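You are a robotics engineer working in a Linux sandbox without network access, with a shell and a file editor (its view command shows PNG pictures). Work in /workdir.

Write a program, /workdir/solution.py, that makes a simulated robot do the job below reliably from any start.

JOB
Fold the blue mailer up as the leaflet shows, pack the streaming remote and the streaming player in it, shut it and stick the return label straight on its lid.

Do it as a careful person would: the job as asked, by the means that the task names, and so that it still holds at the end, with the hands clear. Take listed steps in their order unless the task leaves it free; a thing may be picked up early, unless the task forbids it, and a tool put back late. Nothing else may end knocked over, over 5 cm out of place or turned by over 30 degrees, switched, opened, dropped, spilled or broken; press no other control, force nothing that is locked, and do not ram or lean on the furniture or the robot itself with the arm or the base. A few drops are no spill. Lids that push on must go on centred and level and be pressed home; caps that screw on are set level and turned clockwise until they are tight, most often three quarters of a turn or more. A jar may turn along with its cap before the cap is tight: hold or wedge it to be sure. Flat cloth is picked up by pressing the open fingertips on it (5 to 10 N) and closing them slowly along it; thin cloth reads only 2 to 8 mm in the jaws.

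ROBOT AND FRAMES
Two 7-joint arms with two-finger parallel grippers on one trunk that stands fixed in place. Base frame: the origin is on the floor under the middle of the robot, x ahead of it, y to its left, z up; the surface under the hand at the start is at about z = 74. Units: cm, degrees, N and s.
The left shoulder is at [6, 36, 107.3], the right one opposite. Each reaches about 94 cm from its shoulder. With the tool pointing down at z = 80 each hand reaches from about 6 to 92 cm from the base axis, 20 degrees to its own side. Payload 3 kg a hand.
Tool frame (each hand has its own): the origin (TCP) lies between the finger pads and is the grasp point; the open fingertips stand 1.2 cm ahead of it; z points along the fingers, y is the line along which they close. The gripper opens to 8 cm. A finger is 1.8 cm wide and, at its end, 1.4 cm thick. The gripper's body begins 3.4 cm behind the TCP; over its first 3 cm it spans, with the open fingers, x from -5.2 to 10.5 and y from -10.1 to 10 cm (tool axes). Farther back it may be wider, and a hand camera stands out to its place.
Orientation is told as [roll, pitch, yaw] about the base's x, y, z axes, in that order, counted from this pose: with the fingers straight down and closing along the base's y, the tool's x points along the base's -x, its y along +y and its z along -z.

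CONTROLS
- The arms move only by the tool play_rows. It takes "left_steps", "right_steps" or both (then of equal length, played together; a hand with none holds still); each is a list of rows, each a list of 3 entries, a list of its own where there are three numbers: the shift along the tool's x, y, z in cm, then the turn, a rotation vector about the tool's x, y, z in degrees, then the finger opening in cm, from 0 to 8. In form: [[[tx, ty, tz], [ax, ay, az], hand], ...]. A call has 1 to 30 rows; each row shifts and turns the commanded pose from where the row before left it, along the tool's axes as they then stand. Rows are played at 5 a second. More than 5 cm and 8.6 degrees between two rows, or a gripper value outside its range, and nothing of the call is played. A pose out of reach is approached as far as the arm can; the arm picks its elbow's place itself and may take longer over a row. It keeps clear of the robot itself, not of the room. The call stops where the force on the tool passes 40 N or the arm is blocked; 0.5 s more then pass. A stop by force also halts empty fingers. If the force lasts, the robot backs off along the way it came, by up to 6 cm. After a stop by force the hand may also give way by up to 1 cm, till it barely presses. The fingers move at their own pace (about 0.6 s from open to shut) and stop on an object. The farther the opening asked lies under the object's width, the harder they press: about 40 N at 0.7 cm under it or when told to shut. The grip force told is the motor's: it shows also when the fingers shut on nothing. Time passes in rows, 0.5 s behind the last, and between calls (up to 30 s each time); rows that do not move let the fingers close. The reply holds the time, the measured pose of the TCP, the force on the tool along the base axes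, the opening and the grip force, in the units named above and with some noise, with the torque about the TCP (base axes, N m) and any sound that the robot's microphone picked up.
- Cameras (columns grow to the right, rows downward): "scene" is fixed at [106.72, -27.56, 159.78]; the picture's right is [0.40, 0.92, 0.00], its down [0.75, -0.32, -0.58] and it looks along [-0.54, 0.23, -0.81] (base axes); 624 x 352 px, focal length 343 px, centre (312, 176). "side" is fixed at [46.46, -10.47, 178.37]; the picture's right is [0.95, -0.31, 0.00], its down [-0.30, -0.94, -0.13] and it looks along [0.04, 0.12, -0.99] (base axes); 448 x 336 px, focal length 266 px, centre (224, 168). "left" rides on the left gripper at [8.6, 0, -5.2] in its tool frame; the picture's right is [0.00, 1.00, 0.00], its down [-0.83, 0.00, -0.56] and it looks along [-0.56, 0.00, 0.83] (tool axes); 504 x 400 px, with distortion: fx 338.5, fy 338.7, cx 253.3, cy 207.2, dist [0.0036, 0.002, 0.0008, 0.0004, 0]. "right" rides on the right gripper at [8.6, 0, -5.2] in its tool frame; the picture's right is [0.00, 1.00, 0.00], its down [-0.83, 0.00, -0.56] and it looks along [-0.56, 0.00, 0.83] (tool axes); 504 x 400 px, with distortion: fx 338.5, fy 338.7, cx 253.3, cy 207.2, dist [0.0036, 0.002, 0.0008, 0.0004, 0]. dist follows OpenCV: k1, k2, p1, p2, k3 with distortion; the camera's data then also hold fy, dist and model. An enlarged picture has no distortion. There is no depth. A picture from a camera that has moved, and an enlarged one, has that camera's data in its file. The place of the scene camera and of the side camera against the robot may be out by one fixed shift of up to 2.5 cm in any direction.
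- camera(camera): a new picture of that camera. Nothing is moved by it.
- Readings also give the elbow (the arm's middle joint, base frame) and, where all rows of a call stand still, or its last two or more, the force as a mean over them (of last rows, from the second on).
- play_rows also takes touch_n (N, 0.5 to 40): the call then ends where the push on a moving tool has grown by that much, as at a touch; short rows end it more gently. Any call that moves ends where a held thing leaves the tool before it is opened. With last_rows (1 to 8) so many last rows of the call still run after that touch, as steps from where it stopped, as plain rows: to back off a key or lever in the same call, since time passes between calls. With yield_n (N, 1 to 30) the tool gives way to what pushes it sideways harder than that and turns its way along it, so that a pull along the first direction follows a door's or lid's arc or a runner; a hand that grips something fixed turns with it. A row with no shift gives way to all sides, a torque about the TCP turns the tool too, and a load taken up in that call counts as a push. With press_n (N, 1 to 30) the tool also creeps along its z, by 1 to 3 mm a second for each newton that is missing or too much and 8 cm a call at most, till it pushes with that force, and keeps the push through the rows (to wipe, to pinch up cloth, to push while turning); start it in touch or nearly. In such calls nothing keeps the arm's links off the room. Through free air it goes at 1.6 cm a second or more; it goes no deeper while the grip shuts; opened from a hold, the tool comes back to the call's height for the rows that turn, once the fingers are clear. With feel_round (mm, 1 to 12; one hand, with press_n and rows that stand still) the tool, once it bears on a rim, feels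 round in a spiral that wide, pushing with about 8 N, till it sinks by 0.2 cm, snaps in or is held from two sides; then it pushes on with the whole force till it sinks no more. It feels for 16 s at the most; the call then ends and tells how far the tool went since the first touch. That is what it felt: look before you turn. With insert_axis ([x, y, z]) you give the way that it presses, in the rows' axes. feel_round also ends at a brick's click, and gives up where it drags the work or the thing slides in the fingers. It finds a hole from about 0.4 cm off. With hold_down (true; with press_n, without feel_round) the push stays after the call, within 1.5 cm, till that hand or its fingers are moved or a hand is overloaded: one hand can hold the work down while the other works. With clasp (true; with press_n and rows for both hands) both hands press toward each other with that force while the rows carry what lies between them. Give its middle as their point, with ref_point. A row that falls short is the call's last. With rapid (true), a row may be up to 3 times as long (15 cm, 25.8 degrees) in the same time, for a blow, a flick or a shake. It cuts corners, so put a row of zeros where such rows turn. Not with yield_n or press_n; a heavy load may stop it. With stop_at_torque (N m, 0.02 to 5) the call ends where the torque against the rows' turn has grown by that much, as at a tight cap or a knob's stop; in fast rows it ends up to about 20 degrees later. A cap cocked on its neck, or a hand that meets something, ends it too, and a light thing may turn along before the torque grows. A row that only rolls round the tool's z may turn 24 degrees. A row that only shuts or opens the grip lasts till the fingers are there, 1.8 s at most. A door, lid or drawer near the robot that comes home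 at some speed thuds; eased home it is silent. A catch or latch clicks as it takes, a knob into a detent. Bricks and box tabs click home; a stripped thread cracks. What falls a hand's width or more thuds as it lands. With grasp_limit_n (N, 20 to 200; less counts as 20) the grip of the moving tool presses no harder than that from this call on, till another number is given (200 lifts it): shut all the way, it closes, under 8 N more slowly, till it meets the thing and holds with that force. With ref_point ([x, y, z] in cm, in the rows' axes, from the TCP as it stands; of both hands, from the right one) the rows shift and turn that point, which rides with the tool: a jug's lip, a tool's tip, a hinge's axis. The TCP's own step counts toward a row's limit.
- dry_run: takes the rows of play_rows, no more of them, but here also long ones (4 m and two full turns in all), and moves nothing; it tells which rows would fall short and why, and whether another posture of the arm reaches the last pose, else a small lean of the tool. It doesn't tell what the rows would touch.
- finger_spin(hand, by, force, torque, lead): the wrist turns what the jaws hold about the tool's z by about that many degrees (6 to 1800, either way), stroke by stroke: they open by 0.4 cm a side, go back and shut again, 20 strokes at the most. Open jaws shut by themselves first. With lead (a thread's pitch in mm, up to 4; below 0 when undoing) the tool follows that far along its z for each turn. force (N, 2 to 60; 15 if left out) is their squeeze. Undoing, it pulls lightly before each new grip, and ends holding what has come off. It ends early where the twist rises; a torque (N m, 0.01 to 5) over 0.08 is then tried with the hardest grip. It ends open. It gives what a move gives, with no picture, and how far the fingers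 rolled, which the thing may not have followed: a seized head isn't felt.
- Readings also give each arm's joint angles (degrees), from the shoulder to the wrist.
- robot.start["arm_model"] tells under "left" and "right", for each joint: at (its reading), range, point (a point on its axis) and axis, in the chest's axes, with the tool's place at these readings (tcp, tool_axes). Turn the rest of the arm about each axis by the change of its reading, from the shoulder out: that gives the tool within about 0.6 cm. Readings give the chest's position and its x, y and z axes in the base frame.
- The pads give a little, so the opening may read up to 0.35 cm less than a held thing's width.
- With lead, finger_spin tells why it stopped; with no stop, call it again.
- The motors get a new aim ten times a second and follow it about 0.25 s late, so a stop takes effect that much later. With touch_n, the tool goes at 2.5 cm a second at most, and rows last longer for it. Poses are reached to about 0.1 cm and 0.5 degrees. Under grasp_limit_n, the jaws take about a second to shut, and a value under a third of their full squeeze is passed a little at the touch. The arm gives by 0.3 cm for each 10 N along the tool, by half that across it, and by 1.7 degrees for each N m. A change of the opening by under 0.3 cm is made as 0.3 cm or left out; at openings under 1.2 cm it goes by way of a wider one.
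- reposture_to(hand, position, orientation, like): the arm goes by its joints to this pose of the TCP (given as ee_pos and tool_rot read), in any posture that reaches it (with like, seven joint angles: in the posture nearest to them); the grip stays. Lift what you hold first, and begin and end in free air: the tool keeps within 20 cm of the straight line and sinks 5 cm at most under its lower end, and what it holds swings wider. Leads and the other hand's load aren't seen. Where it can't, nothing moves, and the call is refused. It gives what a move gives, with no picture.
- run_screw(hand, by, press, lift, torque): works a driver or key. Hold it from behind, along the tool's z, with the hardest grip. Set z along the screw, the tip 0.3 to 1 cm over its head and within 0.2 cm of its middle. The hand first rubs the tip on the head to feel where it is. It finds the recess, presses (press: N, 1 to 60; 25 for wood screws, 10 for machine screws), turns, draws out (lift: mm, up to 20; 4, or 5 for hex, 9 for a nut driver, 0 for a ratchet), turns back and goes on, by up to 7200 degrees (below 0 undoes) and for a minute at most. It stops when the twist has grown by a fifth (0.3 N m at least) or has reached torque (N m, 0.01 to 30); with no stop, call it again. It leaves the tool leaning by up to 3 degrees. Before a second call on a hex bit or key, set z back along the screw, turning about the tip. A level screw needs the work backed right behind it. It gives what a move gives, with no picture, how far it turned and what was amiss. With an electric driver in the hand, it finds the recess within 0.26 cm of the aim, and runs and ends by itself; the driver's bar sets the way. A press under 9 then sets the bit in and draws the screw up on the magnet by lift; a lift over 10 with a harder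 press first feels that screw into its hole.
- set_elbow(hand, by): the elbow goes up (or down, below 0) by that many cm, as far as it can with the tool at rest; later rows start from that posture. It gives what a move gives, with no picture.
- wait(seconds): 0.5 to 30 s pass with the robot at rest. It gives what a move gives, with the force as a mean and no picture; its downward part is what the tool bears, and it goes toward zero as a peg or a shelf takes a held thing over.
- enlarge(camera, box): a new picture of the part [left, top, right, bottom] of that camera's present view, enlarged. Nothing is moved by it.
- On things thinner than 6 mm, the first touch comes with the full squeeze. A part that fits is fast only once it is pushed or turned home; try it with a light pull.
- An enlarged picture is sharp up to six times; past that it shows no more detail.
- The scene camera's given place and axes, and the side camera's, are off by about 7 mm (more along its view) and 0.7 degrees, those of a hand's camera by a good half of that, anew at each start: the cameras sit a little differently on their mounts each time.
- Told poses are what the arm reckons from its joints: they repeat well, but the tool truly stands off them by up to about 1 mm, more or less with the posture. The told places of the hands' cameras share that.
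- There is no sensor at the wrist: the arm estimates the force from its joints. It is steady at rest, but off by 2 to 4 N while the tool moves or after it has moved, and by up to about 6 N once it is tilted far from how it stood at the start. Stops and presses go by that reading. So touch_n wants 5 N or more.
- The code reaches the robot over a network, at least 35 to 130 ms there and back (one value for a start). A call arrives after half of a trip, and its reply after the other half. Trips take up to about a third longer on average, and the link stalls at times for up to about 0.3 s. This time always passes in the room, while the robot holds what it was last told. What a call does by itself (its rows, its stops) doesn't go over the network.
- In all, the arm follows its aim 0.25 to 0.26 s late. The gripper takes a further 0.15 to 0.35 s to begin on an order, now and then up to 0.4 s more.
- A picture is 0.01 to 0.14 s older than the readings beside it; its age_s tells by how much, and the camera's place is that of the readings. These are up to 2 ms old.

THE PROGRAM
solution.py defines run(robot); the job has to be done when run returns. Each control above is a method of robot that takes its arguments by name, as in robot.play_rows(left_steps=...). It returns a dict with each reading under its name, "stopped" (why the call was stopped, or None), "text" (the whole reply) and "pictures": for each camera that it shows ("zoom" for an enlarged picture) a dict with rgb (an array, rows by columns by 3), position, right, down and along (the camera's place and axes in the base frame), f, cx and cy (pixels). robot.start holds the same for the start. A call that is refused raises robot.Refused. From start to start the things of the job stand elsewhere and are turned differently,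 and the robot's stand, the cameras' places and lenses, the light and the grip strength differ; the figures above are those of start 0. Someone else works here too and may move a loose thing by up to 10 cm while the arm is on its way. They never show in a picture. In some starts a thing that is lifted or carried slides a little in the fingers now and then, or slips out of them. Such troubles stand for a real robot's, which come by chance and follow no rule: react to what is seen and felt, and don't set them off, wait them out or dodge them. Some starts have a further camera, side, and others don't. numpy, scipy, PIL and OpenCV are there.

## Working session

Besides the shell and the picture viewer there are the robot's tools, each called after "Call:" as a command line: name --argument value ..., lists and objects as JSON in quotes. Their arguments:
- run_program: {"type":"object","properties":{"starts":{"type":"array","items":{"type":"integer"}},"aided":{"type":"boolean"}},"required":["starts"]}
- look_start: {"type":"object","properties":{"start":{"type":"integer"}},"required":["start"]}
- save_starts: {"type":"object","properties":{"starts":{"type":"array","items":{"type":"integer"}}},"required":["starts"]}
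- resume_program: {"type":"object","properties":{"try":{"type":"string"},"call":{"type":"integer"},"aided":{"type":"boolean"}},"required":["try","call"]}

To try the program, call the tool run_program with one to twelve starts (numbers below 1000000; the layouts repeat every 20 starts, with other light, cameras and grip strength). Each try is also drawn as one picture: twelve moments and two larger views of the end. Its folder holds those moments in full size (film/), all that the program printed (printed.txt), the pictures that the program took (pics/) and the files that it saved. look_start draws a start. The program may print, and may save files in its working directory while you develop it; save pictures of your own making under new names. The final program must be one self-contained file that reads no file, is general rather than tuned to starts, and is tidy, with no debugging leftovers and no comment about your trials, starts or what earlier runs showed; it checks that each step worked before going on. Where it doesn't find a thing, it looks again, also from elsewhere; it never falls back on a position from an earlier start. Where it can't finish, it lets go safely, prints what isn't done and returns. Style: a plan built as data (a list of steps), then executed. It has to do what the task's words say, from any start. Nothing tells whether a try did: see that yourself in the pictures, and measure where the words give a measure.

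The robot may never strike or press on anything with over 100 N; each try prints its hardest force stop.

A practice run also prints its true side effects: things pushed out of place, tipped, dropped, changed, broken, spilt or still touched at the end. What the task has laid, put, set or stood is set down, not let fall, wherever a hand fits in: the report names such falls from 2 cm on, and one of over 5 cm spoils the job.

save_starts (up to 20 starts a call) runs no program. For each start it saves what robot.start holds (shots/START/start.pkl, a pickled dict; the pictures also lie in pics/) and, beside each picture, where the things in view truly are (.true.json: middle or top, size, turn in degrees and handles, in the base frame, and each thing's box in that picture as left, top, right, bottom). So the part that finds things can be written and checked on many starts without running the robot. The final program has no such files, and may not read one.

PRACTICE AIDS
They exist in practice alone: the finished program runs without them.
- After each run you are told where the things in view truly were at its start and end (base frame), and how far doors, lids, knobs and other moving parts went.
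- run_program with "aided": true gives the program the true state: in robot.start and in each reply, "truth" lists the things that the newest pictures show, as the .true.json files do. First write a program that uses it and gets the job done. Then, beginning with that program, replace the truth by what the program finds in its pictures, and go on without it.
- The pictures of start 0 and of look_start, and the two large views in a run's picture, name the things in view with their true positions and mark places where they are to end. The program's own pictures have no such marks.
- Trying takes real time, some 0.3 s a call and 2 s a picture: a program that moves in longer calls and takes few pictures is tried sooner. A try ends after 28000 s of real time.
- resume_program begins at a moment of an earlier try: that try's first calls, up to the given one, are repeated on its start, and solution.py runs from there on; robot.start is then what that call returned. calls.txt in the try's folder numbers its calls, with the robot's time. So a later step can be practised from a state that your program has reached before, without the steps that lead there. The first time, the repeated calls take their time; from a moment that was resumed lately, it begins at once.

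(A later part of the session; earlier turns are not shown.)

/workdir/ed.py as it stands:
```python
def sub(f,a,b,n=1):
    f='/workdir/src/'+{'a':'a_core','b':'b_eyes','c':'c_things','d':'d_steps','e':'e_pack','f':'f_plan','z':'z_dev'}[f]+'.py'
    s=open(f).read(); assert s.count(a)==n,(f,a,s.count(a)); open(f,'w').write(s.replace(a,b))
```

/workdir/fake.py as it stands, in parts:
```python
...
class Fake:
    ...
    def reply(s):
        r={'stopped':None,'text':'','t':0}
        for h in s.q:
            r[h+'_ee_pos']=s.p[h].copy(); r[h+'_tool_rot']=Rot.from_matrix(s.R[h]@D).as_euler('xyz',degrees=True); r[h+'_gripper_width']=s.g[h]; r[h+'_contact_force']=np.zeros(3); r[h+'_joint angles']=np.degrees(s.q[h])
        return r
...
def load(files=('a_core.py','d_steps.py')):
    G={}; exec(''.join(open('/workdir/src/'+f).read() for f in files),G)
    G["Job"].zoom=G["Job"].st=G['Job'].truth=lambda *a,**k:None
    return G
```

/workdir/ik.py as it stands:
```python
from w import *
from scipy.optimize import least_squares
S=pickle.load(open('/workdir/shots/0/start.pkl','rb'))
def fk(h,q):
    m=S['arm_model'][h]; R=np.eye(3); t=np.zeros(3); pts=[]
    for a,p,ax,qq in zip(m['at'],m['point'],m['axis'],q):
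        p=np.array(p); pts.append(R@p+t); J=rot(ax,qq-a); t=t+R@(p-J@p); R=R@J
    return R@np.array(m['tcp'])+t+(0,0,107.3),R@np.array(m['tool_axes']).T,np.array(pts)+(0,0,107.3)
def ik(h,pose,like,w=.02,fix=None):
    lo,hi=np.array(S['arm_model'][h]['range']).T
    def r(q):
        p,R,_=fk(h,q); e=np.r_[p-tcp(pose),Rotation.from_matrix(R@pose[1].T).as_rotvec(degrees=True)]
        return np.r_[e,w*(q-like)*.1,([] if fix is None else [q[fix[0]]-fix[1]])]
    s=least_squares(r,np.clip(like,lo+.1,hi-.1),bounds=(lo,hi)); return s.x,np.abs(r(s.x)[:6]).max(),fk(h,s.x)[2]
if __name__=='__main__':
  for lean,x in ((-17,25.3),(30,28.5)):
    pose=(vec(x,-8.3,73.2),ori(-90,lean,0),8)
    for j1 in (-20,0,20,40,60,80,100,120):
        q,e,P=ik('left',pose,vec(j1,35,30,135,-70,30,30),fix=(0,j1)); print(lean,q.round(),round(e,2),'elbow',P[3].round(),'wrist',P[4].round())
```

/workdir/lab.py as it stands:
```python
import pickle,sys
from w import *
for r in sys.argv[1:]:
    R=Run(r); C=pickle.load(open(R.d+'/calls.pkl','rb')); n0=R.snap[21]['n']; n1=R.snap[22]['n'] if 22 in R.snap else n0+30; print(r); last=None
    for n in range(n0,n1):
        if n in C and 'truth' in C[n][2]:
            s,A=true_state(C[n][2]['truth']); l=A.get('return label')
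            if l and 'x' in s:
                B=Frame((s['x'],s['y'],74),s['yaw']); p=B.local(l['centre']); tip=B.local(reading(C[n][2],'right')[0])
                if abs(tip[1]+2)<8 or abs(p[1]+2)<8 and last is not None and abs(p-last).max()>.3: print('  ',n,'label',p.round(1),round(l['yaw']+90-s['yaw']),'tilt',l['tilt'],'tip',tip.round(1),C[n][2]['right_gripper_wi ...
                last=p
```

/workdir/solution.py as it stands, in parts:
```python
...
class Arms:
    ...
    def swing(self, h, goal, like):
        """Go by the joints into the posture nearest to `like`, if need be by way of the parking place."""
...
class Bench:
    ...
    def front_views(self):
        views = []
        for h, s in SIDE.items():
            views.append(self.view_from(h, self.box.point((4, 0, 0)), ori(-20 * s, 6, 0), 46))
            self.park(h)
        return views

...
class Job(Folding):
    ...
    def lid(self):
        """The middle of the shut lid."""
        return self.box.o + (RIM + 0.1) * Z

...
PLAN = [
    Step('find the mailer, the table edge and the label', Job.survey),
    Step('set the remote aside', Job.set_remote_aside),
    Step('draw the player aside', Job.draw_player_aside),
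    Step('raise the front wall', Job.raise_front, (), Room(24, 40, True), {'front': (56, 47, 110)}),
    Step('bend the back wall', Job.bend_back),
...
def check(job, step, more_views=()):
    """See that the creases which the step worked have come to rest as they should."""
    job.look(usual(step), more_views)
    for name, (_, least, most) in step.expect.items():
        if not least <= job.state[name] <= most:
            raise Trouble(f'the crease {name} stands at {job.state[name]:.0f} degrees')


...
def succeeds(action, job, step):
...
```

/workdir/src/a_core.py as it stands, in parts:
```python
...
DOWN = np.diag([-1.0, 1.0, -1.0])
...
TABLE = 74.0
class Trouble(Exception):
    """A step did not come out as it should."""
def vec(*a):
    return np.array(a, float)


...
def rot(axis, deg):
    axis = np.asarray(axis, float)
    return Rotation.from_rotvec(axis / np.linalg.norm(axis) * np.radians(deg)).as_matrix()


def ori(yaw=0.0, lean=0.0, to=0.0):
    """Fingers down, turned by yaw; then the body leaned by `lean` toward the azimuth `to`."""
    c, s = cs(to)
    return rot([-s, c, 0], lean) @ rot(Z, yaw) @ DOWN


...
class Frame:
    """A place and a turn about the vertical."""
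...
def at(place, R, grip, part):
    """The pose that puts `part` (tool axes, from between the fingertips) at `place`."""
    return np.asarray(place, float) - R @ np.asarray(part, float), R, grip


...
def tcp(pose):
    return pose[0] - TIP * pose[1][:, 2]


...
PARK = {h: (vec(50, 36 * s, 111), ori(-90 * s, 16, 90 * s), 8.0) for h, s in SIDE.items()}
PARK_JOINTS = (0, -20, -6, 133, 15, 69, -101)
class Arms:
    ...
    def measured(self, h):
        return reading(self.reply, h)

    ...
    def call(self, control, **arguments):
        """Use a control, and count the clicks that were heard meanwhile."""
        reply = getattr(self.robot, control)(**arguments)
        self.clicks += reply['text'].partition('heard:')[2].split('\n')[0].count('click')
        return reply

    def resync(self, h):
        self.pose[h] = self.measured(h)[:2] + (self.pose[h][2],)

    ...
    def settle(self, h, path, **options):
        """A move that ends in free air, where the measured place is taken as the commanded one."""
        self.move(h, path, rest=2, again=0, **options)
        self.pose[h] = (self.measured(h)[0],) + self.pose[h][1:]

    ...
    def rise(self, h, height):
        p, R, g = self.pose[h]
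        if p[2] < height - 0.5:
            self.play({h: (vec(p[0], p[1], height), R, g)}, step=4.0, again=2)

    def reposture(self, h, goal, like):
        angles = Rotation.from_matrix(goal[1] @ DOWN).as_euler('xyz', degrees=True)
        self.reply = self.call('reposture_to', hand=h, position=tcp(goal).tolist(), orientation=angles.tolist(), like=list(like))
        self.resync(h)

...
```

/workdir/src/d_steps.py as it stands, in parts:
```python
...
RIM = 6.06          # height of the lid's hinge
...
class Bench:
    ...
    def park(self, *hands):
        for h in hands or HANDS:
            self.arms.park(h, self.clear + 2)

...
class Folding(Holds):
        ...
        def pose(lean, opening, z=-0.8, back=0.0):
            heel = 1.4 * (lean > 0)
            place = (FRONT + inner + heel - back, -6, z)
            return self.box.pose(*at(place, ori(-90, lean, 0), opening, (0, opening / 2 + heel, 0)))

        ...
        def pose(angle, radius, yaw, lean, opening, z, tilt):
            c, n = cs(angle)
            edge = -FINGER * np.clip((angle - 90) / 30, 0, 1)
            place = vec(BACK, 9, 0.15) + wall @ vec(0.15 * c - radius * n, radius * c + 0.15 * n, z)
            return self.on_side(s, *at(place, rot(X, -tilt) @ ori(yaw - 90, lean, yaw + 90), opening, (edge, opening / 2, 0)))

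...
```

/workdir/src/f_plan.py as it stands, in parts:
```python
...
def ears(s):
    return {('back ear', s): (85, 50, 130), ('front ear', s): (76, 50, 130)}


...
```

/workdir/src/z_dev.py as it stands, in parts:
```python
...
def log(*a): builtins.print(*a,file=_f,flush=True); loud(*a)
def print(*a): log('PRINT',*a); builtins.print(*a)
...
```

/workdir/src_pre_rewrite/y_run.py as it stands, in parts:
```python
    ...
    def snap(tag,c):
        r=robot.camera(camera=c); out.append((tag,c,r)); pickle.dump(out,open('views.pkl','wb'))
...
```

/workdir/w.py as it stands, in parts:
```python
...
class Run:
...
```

```bash
cd /workdir && cat > t1.py <<'E'
from ik import *
for d in sorted(glob.glob('runs/099_*'))+sorted(glob.glob('runs/096_*')):
    R=Run(d[5:]); C=pickle.load(open(R.d+'/calls.pkl','rb')); n0=R.snap[21]['n']; st=R.snap[21]['job']['state']
    rp=[n for n in range(n0,n0+14) if n in C and C[n][0]=='reposture_to']
    print(d[9:],[round(float(st[k]),1) for k in('x','y','yaw')],*[np.round(C[n][2]['right_joint angles']).astype(int).tolist() for n in rp[:3]])
box=Frame((56.8,-.2,74),2.8)
for s in (1,-1):
  P=box.pose(*at((-0.7,-2,RIM+11),ori(-90*s,45,180),0,(0,0,0)))
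  for j1 in (-20,0,10,20,30,45,60):
    q,e,_=ik('right',P,vec(j1,10,10,140,-110,35,60 if s<0 else -120),fix=(0,j1)); print(s,q.round().astype(int).tolist(),round(e,2),end=' | ')
  print()
E
python3 t1.py
```

```text
start40 [54.7, 4.6, 0.2] [20, 13, -16, 131, 163, 9, -71] [27, 18, 15, 125, -91, 31, -150]
start41 [55.2, 10.2, -0.2] [-6, -5, 10, 157, 132, 21, -58] [-1, -20, -5, 132, 15, 70, -102] [27, 24, 20, 117, -87, 37, -153]
start42 [56.8, -0.2, 2.8] [-17, -5, 6, 155, 160, 16, -75] [1, -20, -7, 133, 15, 69, -101] [1, -20, -7, 133, 15, 69, -101]
start47 [55.1, 1.8, 0.8] [-6, 12, 3, 134, 126, 16, -52] [25, 16, 13, 128, -95, 28, -148]
start48 [55.0, 0.3, 4.4] [19, 13, -24, 133, 153, 12, -61] [25, 14, 10, 130, -101, 24, -147]
start49 [55.5, -0.3, 0.1] [-6, -4, 4, 155, -132, 20, 60] [42, 14, -6, 129, -94, 23, 32]
start52 [55.8, 0.1, 0.1] [-8, 6, -1, 142, 127, 19, -54] [22, 15, 14, 129, -97, 28, -148]
start55 [55.1, 9.9, -1.3] [4, 3, 5, 147, -123, 21, 53] [26, 24, 22, 117, -86, 39, 27]
start56 [55.3, 0.0, 0.5] [-16, -15, 6, 166, 146, 19, -66] [1, -20, -7, 133, 15, 69, -101] [26, 14, 10, 129, -96, 27, -148]
start57 [52.9, 4.9, 0.3] [-11, -21, 18, 171, -136, 17, 69] [39, 16, 4, 127, -90, 30, 32]
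start58 [55.4, 4.4, -0.3] [-9, 10, 9, 137, -142, 14, 59] [34, 18, 7, 124, -90, 29, 30]
start35 [55.5, 10.2, -0.2] [11, 3, -2, 147, -123, 21, 53] [26, 25, 22, 116, -87, 38, 26]
1 [-20, 27, 58, 129, -107, 40, -153] 0.0 | 1 [0, 19, 36, 128, -103, 31, -150] 0.0 | 1 [10, 17, 25, 128, -101, 28, -149] 0.0 | 1 [20, 16, 15, 127, -100, 25, -149] 0.0 | 1 [30, 16, 4, 127, -99, 23, -148] 0.0 | 1 [45, 16, -12, 127, -97, 19, -147] 0.0 | 1 [60, 18, -28, 127, -96, 15, -146] 0.0 | 
-1 [-20, 27, 58, 129, -107, 40, 27] 0.0 | -1 [0, 19, 36, 128, -103, 31, 30] 0.0 | -1 [10, 17, 25, 128, -101, 28, 31] 0.0 | -1 [20, 16, 15, 127, -100, 25, 31] 0.0 | -1 [30, 16, 4, 127, -99, 23, 32] 0.0 | -1 [45, 16, -12, 127, -98, 19, 33] 0.0 | -1 [60, 18, -28, 127, -96, 15, 34] 0.0 | 
```

```bash
cd /workdir && grep -B4 -A2 "STOP.*drag" runs/099_start57/loud.txt | cut -c1-200; grep -B2 -A2 "STOP@340" runs/099_start52/loud.txt | cut -c1-180
cat > e.py <<'E'
def EXP(job):
    arms,h=job.arms,'right'; job.park()
    J=lambda: np.round(arms.reply[h+'_joint angles']).astype(int).tolist()
    def tr(goal,like):
        try: arms.reposture(h,goal,like); r='%d,%d'%(J()[4],J()[6])
        except job.robot.Refused as e: return 'REF'
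        try: arms.reposture(h,PARK[h],PARK_JOINTS)
        except job.robot.Refused as e: r+='!'; arms.rise(h,TABLE+30); arms.reposture(h,PARK[h],PARK_JOINTS)
        return r
    for x,y,yaw in ((56.8,-.2,2.8),(56.8,-.2,0),(57,-1,4),(57,6,3),(55,-1,3),(57,12,-4),(51,-1,-4),(57,-1,-4)):
      box=Frame((x,y,TABLE),yaw)
      for s in (1,-1):
        def P(u,z,s=s): return box.pose(*at((u,-2,RIM+z),ori(-90*s,45,180),0,(0,0,0)))
        A=(20,10,10,140,-110,35,60 if s<0 else -120); B=(25,16,12,127,-95,28,31 if s<0 else -148)
        out=[tr(P(-.7,11),A),tr(P(-.7,11),B),tr(P(-.7,16),B),tr(P(-4,11),B)]
        try:
            path=[P(-.7,14,-1)]+([(lambda p:(p[0],p[1]@rot(Z,a),0.))(P(-.7,14,-1)) for a in (-60,-120,-180)] if s>0 else [])
            t=arms.reply['t']; arms.settle(h,path+[P(-.7,11)],step=4.); out+=['rows',J(),'%.1f'%np.linalg.norm(arms.measured(h)[0]-P(-.7,11)[0]),'%.0fs'%(arms.reply['t']-t)]
        except Trouble as e: out+=['rows FAIL',str(e)[:80],J()]
        log('L',x,y,yaw,s,*out); arms.park(h,TABLE+22)
E
./mk exp=e.py
```

```text
  look@79 m0 (32.01 -3.42 9.6)  | err (-0.09 -0.12 0.6) 
   [drag:832 @80] l:[16.6  6.5  1.4] F[ 0 -1  0] g0.00 | (32.09 -3.34 9.2) 
   [drag:832 @81] r:[ 0.1 -8.3  1.5] F[ 0 -1 -1] g0.00 | (32.11 -3.35 9.1) 
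   [drag:833 @82] l:[16.5  6.5  0.3] F[1 3 7] g0.00 r:[-0.  -8.3  0.3] F[ 0 -2  9] g0.00 | (32.11 -3.35 9.1) 
  STOP@83 drag:837 stopped in row 4 (right hand): the force on the tool passed its limit at 53 N (the readings are from after the
   [drag:837 @83] l:[16.6  7.   0.3] F[0 0 0] g0.00 r:[ 0.1 -7.5  0.3] F[ 0 -1  3] g0.00 | (32.18 -2.77 9.2) 
   [drag:837 @84] l:[18.   5.1  0.3] F[-2  5  7] g0.00 r:[-0.6 -6.9  0.3] F[ 2 -2  9] g0.00 | (32.60 -2.30 3.1) 
   [lean_front:804 @338] l:[-5.7  6.   4. ] F[0 0 0] g0.29 | (55.08 2.04 -0.4) F=86 B=52 lid=20 LFE=82 LBE=95 RFE=-16
   [fold_back_ear:983 @339] r:[  3.7 -16.6   5.1] F[ 1 -2  0] g7.98 | (55.08 2.07 -0.3) F=86 LFE=82 LBE=95 RFE=-16
  STOP@340 fold_back_ear:984 stopped in row 9 (right hand): the force on the tool passed its limit at 40 N (the readings are from after the
   [fold_back_ear:984 @340] r:[  3.8 -13.7   0.6] F[ 1 -4  1] g7.98 | (55.10 2.30 0.0) F=86 LFE=82 LBE=95 RFE=-16
   [fold_back_ear:984 @341] r:[  3.9 -13.5   0.6] F[  1 -13  11] g8.01 | (55.10 2.50 0.0) F=86 LFE=82 LBE=95 RFE=-16
```

Call:
run_program --starts '[42]' --aided true

```text
start 42: the program ran to its end; ended at 664 s after 205 calls; force stops 0; side effects: none; picture: runs/100_start42/film.png
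truly, at the start (base frame, cm): blue mailer middle [47.0, -14.4, 74.1], turned -114.0 degrees; streaming remote middle [47.8, 19.7, 74.8], turned -15.0 degrees; blue mailer inside top [47.3, -14.5, 74.3], turned -114.0 degrees; streaming player middle [64.2, 20.4, 74.8], turned 121.0 degrees; return label middle [50.6, -45.5, 81.5], turned -94.0 degrees; label feeder middle [54.6, -45.8, 77.7], turned -94.0 degrees; blue mailer right lid wing middle [57.8, -30.6, 74.1], turned to 0.0 degrees (shut 90.0, open 0.0); blue mailer right back ear middle [49.8, -28.1, 74.1], turned to 0.0 degrees (shut 90.0, open 0.0); blue mailer lid middle [62.0, -21.2, 74.1], turned to -0.0 degrees (shut 90.0, open 0.0); blue mailer tuck flap middle [69.2, -24.4, 74.1], turned to -0.0 degrees (shut 90.0, open 0.0); blue mailer back wall middle [54.6, -17.8, 74.1], turned to -0.0 degrees (shut 90.0, open 0.0); blue mailer left inner wall middle [54.7, 2.8, 74.1], turned to 0.0 degrees (shut 90.0, open 0.0); blue mailer right outer wall middle [41.9, -25.6, 74.1], turned to -0.0 degrees (shut 90.0, open 0.0); blue mailer right wall top middle [40.6, -28.6, 74.1], turned to 0.0 degrees (shut 90.0, open 0.0); blue mailer right inner wall middle [39.2, -31.5, 74.1], turned to 0.0 degrees (shut 90.0, open 0.0); blue mailer left wall top middle [53.4, -0.1, 74.1], turned to 0.0 degrees (shut 90.0, open 0.0)
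truly, at the end (base frame, cm): blue mailer middle [47.0, -14.4, 74.1], turned -114.0 degrees; streaming remote middle [47.8, 19.7, 74.8], turned -15.0 degrees; blue mailer inside top [47.3, -14.5, 74.3], turned -114.0 degrees; streaming player middle [64.2, 20.4, 74.8], turned 121.0 degrees; return label middle [50.6, -45.5, 81.5], turned -94.0 degrees; label feeder middle [54.6, -45.8, 77.7], turned -94.0 degrees; blue mailer right back ear middle [49.8, -28.1, 74.1], turned to 0.0 degrees (shut 90.0, open 0.0); blue mailer right lid wing middle [57.8, -30.6, 74.1], turned to 0.0 degrees (shut 90.0, open 0.0); blue mailer right inner wall middle [39.2, -31.5, 74.1], turned to 0.0 degrees (shut 90.0, open 0.0); blue mailer right wall top middle [40.6, -28.6, 74.1], turned to 0.0 degrees (shut 90.0, open 0.0); blue mailer right outer wall middle [41.9, -25.6, 74.1], turned to -0.0 degrees (shut 90.0, open 0.0); blue mailer back wall middle [54.6, -17.8, 74.1], turned to -0.0 degrees (shut 90.0, open 0.0); blue mailer lid middle [62.0, -21.2, 74.1], turned to -0.0 degrees (shut 90.0, open 0.0); blue mailer right front ear middle [34.8, -21.3, 74.1], turned to -0.0 degrees (shut 90.0, open 0.0); teal t-shirt middle [78.0, 38.3, 78.1], its own corners (two of the hem, then the upper outer ends) [[84.4, 38.3, 74.6], [78.3, 38.1, 74.6], [74.5, 47.7, 74.6], [83.0, 30.2, 74.6]], the middle of its top edge [70.4, 41.2, 75.1], 18% lying open; blue mailer tuck flap middle [69.2, -24.4, 74.1], turned to -0.0 degrees (shut 90.0, open 0.0)
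truly, parts that move: blue mailer right lid wing turns from 90 (shut) to 0 (open) degrees: 0 at the start, 0 to 0 on the way, 0 at the end; blue mailer right back ear turns from 90 (shut) to 0 (open) degrees: 0 at the start, 0 to 0 on the way, 0 at the end; blue mailer lid turns from 90 (shut) to 0 (open) degrees: -0 at the start, -0 to -0 on the way, -0 at the end; blue mailer tuck flap turns from 90 (shut) to 0 (open) degrees: -0 at the start, -0 to -0 on the way, -0 at the end; blue mailer back wall turns from 90 (shut) to 0 (open) degrees: -0 at the start, -0 to -0 on the way, -0 at the end; blue mailer left inner wall turns from 90 (shut) to 0 (open) degrees: 0 at the start, 0 to 0 on the way, 0 at the end; blue mailer right outer wall turns from 90 (shut) to 0 (open) degrees: -0 at the start, -0 to -0 on the way, -0 at the end; blue mailer right wall top turns from 90 (shut) to 0 (open) degrees: 0 at the start, 0 to 0 on the way, 0 at the end
```

```bash
cd /workdir && cut -c1-200 runs/100_start42/log.txt
```

```text
L 56.8 -0.2 2.8 1 -100,-148 -99,-149 -90,-159 -100,-146 rows [-8, 21, 45, 128, -104, 34, -152] 0.1 9s
L 56.8 -0.2 2.8 -1 -98,33 -99,32 -89,21 -100,35 rows [-13, 23, 50, 128, -105, 36, 28] 0.2 4s
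L 56.8 -0.2 0 1 -94,-148 -96,-149 -87,-158 -96,-146 rows [-9, 22, 47, 128, -102, 37, -151] 0.1 9s
L 56.8 -0.2 0 -1 -95,33 -97,32 -87,22 -96,34 rows [-12, 23, 50, 128, -103, 39, 29] 0.1 4s
L 57 -1 4 1 -102,-148 -102,-147 -92,-158 -103,-144 rows [-7, 20, 42, 128, -105, 31, -151] 0.1 9s
L 57 -1 4 -1 -101,34 -102,33 -91,21 -103,36 rows [-14, 23, 50, 129, -107, 34, 28] 0.1 4s
L 57 6 3 1 -93,-153 -92,-153 -85,-162 -92,-150 rows [6, 25, 37, 120, -97, 36, -154] 0.2 9s
L 57 6 3 -1 -90,27 -91,26 -84,18 -93,30 rows [4, 26, 39, 120, -98, 38, 26] 0.1 4s
L 55 -1 3 1 -102,-146 -102,-146 -91,-157 -102,-143 rows [-88, -26, 118, 129, -95, 2, -138] 0.2 9s
L 55 -1 3 -1 -100,35 -101,34 -91,23 -101,37 rows [-25, 26, 63, 132, -107, 41, 28] 0.1 4s
L 57 12 -4 1 -84,-155 -81,-155 -78,-161 -81,-152 rows [16, 32, 36, 111, -88, 48, -155] 0.1 9s
L 57 12 -4 -1 -86,25 -79,24 -79,19 -81,28 rows [18, 31, 33, 111, -88, 47, 26] 0.1 4s
L 51 -1 -4 1 -91,-144 -93,-143 -84,-153 -92,-142 rows [-75, -22, 112, 137, -80, 12, -145] 0.1 9s
L 51 -1 -4 -1 -92,37 -92,36 -83,26 -91,39 rows [-63, -38, 102, 143, -38, -2, 4] 0.1 3s
L 57 -1 -4 1 -91,-148 -93,-149 -84,-158 -94,-145 rows [-11, 22, 49, 129, -100, 40, -149] 0.1 9s
L 57 -1 -4 -1 -91,32 -93,32 -84,22 -92,34 rows [-15, 24, 54, 129, -101, 43, 30] 0.1 3s
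END @205 real610
```

```bash
cd /workdir && cat > t2.py <<'E'
from ed import sub
sub('a','''    def reposture(self, h, goal, like):
        angles = Rotation.from_matrix(goal[1] @ DOWN).as_euler('xyz', degrees=True)
        self.reply = self.call('reposture_to', hand=h, position=tcp(goal).tolist(), orientation=angles.tolist(), like=list(like))
        self.resync(h)
''','''    def reposture(self, h, goal, like):
        """Go by the joints to the goal or, if the arm finds no way there, to a place a little above it. Returns whether it went."""
        angles = Rotation.from_matrix(goal[1] @ DOWN).as_euler('xyz', degrees=True).tolist()
        for off in ((0, 0, 0), (0, 0, 5), (-3, 0, 2), (0, 3, 7), (0, -3, 7)):
            try:
                self.reply = self.call('reposture_to', hand=h, position=(tcp(goal) + off).tolist(), orientation=angles, like=list(like))
            except self.robot.Refused:
                continue
            self.resync(h)
            return True
        return False
''')
sub('a','''        try:
            self.reposture(h, goal, like)
        except self.robot.Refused:
            self.reposture(h, PARK[h], PARK_JOINTS)
            self.reposture(h, goal, like)
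''','''        if not (self.reposture(h, goal, like) or self.reposture(h, PARK[h], PARK_JOINTS) and self.reposture(h, goal, like)):
            raise Trouble(f'the {h} arm finds no way')
''')
sub('e',"(20, 10, 10, 140, -110, 35, 60 if s < 0 else -120)","(25, 16, 12, 127, -95, 28, -58 - 90 * s)")
sub('f',"{**ears(1), 'back': (64, 50, 100)}","{**ears(1), 'back': (60, 40, 100)}")
sub('f',"{'back': (73, 55, 100), 'lid': (8, -20, 40)}","{'back': (71, 50, 100), 'lid': (8, -20, 45)}")
sub('z',"            out=f(**kw); s.n+=1\n","""            try: out=f(**kw); s.n+=1
            except s.Refused as e: log(f'  REFUSED@{s.n}',k,str(e)[:60],kw.get('position')); raise
""")
E
python3 t2.py; ./mk from=099_start42:21
```

```text
resume 099_start42 call 529 t 1209.3
```

Call:
resume_program --try "099_start42" --call 529 --aided true

```text
start 42: the program ran to its end; ended at 1361 s after 74 calls; force stops 1, the hardest at 40 N; side effects: none; picture: runs/101_start42/film.png
truly, at the start (base frame, cm): blue mailer middle [47.0, -14.4, 74.1], turned -114.0 degrees; streaming remote middle [47.8, 19.7, 74.8], turned -15.0 degrees; blue mailer inside top [47.3, -14.5, 74.3], turned -114.0 degrees; streaming player middle [64.2, 20.4, 74.8], turned 121.0 degrees; return label middle [50.6, -45.5, 81.5], turned -94.0 degrees; label feeder middle [54.6, -45.8, 77.7], turned -94.0 degrees; blue mailer right lid wing middle [57.8, -30.6, 74.1], turned to 0.0 degrees (shut 90.0, open 0.0); blue mailer right back ear middle [49.8, -28.1, 74.1], turned to 0.0 degrees (shut 90.0, open 0.0); blue mailer lid middle [62.0, -21.2, 74.1], turned to -0.0 degrees (shut 90.0, open 0.0); blue mailer tuck flap middle [69.2, -24.4, 74.1], turned to -0.0 degrees (shut 90.0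, open 0.0); blue mailer back wall middle [54.6, -17.8, 74.1], turned to -0.0 degrees (shut 90.0, open 0.0); blue mailer left inner wall middle [54.7, 2.8, 74.1], turned to 0.0 degrees (shut 90.0, open 0.0); blue mailer right outer wall middle [41.9, -25.6, 74.1], turned to -0.0 degrees (shut 90.0, open 0.0); blue mailer right wall top middle [40.6, -28.6, 74.1], turned to 0.0 degrees (shut 90.0, open 0.0); blue mailer right inner wall middle [39.2, -31.5, 74.1], turned to 0.0 degrees (shut 90.0, open 0.0); blue mailer left wall top middle [53.4, -0.1, 74.1], turned to 0.0 degrees (shut 90.0, open 0.0)
truly, at the end (base frame, cm): blue mailer middle [56.9, -0.3, 74.1], turned -87.0 degrees; streaming remote middle [56.7, -0.1, 75.1], turned 3.0 degrees; blue mailer inside top [57.3, -0.3, 74.3], turned -87.0 degrees; streaming player middle [56.8, 0.4, 76.7], turned -177.0 degrees; return label middle [56.8, -2.3, 80.0], turned -87.0 degrees; label feeder middle [54.6, -45.8, 77.7], turned -94.0 degrees; blue mailer right wall top middle [57.3, -9.4, 80.1], turned to 84.2 degrees (shut 90.0, open 0.0); blue mailer left wall top middle [56.5, 8.7, 80.1], turned to 89.3 degrees (shut 90.0, open 0.0); teal t-shirt middle [78.0, 38.3, 78.1], its own corners (two of the hem, then the upper outer ends) [[84.4, 38.3, 74.6], [78.3, 38.1, 74.6], [74.5, 47.7, 74.6], [83.0, 30.2, 74.6]], the middle of its top edge [70.4, 41.2, 75.1], 18% lying open; bottom letter boxes door middle [69.7, -75.6, 107.0], turned to 0.0 degrees (shut 0.0, open 105.0); blue mailer right front ear middle [54.3, -9.5, 77.0], turned to 89.5 degrees (shut 90.0, open 0.0); blue mailer right outer wall middle [57.4, -9.7, 77.1], turned to 89.6 degrees (shut 90.0, open 0.0); blue mailer left outer wall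 middle [56.5, 9.0, 77.1], turned to 89.5 degrees (shut 90.0, open 0.0); blue mailer left front ear middle [53.4, 8.5, 77.0], turned to 89.5 degrees (shut 90.0, open 0.0); blue mailer right lid wing middle [57.4, -8.4, 77.7], turned to 92.4 degrees (shut 90.0, open 0.0); blue mailer right inner wall middle [57.3, -9.0, 77.2], turned to 95.1 degrees (shut 90.0, open 0.0)
truly, parts that move: blue mailer right lid wing turns from 90 (shut) to 0 (open) degrees: 0 at the start, -6.1 to 172 on the way, 92.4 at the end; blue mailer right back ear turns from 90 (shut) to 0 (open) degrees: 0 at the start, -1.2 to 165.7 on the way, 89.5 at the end; blue mailer lid turns from 90 (shut) to 0 (open) degrees: -0 at the start, -99 to 91.5 on the way, 91.5 at the end; blue mailer tuck flap turns from 90 (shut) to 0 (open) degrees: -0 at the start, -1.2 to 122.1 on the way, 88.1 at the end; blue mailer back wall turns from 90 (shut) to 0 (open) degrees: -0 at the start, -0.4 to 136.8 on the way, 91 at the end; blue mailer left inner wall turns from 90 (shut) to 0 (open) degrees: 0 at the start, 0 to 107.1 on the way, 90 at the end; blue mailer right outer wall turns from 90 (shut) to 0 (open) degrees: -0 at the start, -0 to 93.1 on the way, 89.6 at the end; blue mailer right wall top turns from 90 (shut) to 0 (open) degrees: 0 at the start, 0 to 95 on the way, 84.2 at the end
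The mailer is folded, packed, shut and labelled.
```

```bash
cd /workdir && cut -c1-170 runs/101_start42/log.txt; python3 lab.py 101_start42 | cut -c1-90 | sed -n '2,5p;11,13p'
```

```text
resumed (56.77 -0.27 2.8) LT=89 RT=84 RI=95
== 21 lay the label on the lid @529 t1209 real0
  find@531 the label ([50.62, -45.58, 81.5], -4.3) true [50.6, -45.5, 81.5] -4.0 tilt 0
  REFUSED@538 reposture_to it found no way there; nothing moved [55.345125260184076, -2.2765195343893185, 91.90852813742386]
  REFUSED@538 reposture_to it found no way there; nothing moved [55.345125260184076, -2.2765195343893185, 96.90852813742386]
  REFUSED@538 reposture_to it found no way there; nothing moved [52.345125260184076, -2.2765195343893185, 93.90852813742386]
  REFUSED@538 reposture_to it found no way there; nothing moved [55.345125260184076, 0.7234804656106815, 98.90852813742386]
  REFUSED@538 reposture_to it found no way there; nothing moved [55.345125260184076, -5.276519534389319, 98.90852813742386]
  REFUSED@539 reposture_to it found no way there; nothing moved [55.345125260184076, -2.2765195343893185, 91.90852813742386]
  find@558 the label ([56.83, -2.18, 80.16], 3.3) true [56.7, -2.2, 80.0] 3.0 tilt 3
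  look@562 m0 (56.85 -0.15 2.7) lid=98 | err (0.05 0.12 0.3) LT-9 RT-4 RI+5 
== 22 press the label on @562 t1294 real137
  find@564 the label ([56.67, -2.18, 80.16], 3.3) true [56.7, -2.2, 80.0] 3.0 tilt 3
  look@591 m0 (56.97 -0.27 3.3) lid=95 | err (0.03 0.06 0.5) LT-9 RT-4 RI+5 
== 23 have the label straight and wholly on the lid @591 t1351 real206
  find@593 the label ([56.8, -2.31, 80.16], 3.3) true [56.8, -2.3, 80.0] 3.0 tilt 3
  look@597 m0 (56.97 -0.24 2.8) lid=97 | err (0.04 0.09 -0.0) LT-9 RT-4 RI+5 
PRINT The mailer is folded, packed, shut and labelled.
END @597 real216
   540 label [ 1.1 -1.9 19.8] 0 tilt 50 tip [-0.7 -1.9 22. ] 0.03 [0.9, -1.3, -2.0]
   541 label [ 1.2 -2.  14.9] 0 tilt 49 tip [-0.7 -2.  17.1] 0.03 [1.9, -0.2, -2.3]
   542 label [ 1.4 -1.9  9.2] 0 tilt 46 tip [-0.7 -1.9 11.3] 0.03 [1.7, -0.3, -2.2]
   543 label [ 0.2 -1.8  7.4] 0 tilt 13 tip [-2.6 -1.9  7.8] 0.03 [0.9, -1.2, -2.7]
   549 label [-0.2 -1.9  6.2] 0 tilt 4 tip [-5.9 -1.9  8.4] 1.84 [0.9, -0.9, -2.3]
   550 label [-0.2 -1.9  6.2] 0 tilt 3 tip [-10.9  -1.9  14.9] 1.84 [1.4, -1.4, -3.4]
   551 label [-0.2 -1.9  6. ] 0 tilt 3 tip [-10.9  -1.9  14.9] 1.84 [1.6, -1.5, -3.6]
```

```bash
cd /workdir && cat > t2.py <<'E'
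from ed import sub
sub('e',"arms.swing(h, pose(-0.7, 11),","arms.swing(h, pose(-0.7, 15),")
sub('f',"""    if not succeeds(check, job, step):
        check(job, step, job.front_views())
""","""    try:
        check(job, step)
    except Trouble:
        check(job, step, job.front_views())
""")
sub('a',"import re\nfrom collections",'''"""Fold the blue mailer, pack the remote and the player in it, shut it and stick the return label on its lid.

The mailer is followed by fitting a model of its panels to the pictures of the two hands' cameras.
PLAN lists the steps; each is carried out, checked, and tried again if it has not come out right.
"""
import re
from collections''')
E
python3 t2.py; ./mk final && wc -l solution.py && cp solution.py final_v1.py && grep -n "truth\|open(\|pickle\|DEV\|dev\b" solution.py; python3 -m pyflakes solution.py 2>&1 | head; awk 'length>150' solution.py | wc -l; python3 - <<'E'
import re,ast
s=open('/workdir/solution.py').read(); t=ast.parse(s)
names=[n.name for n in ast.walk(t) if isinstance(n,(ast.FunctionDef,ast.ClassDef))]+[x.id for n in t.body if isinstance(n,ast.Assign) for tt in n.targets for x in ast.walk(tt) if isinstance(x,ast.Name)]
print('unused:',[n for n in set(names) if len(re.findall(r'\b'+n+r'\b',s))<2])
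E
ls runs | sed 's/.*start//' | sort -nu | tr '\n' ' '
```

```text
1479 solution.py
python3.13: No module named pyflakes
1
unused: []
0 1 3 6 10 12 17 21 22 24 25 27 29 30 31 33 34 35 39 40 41 42 47 48 49 52 55 56 57 58 
```

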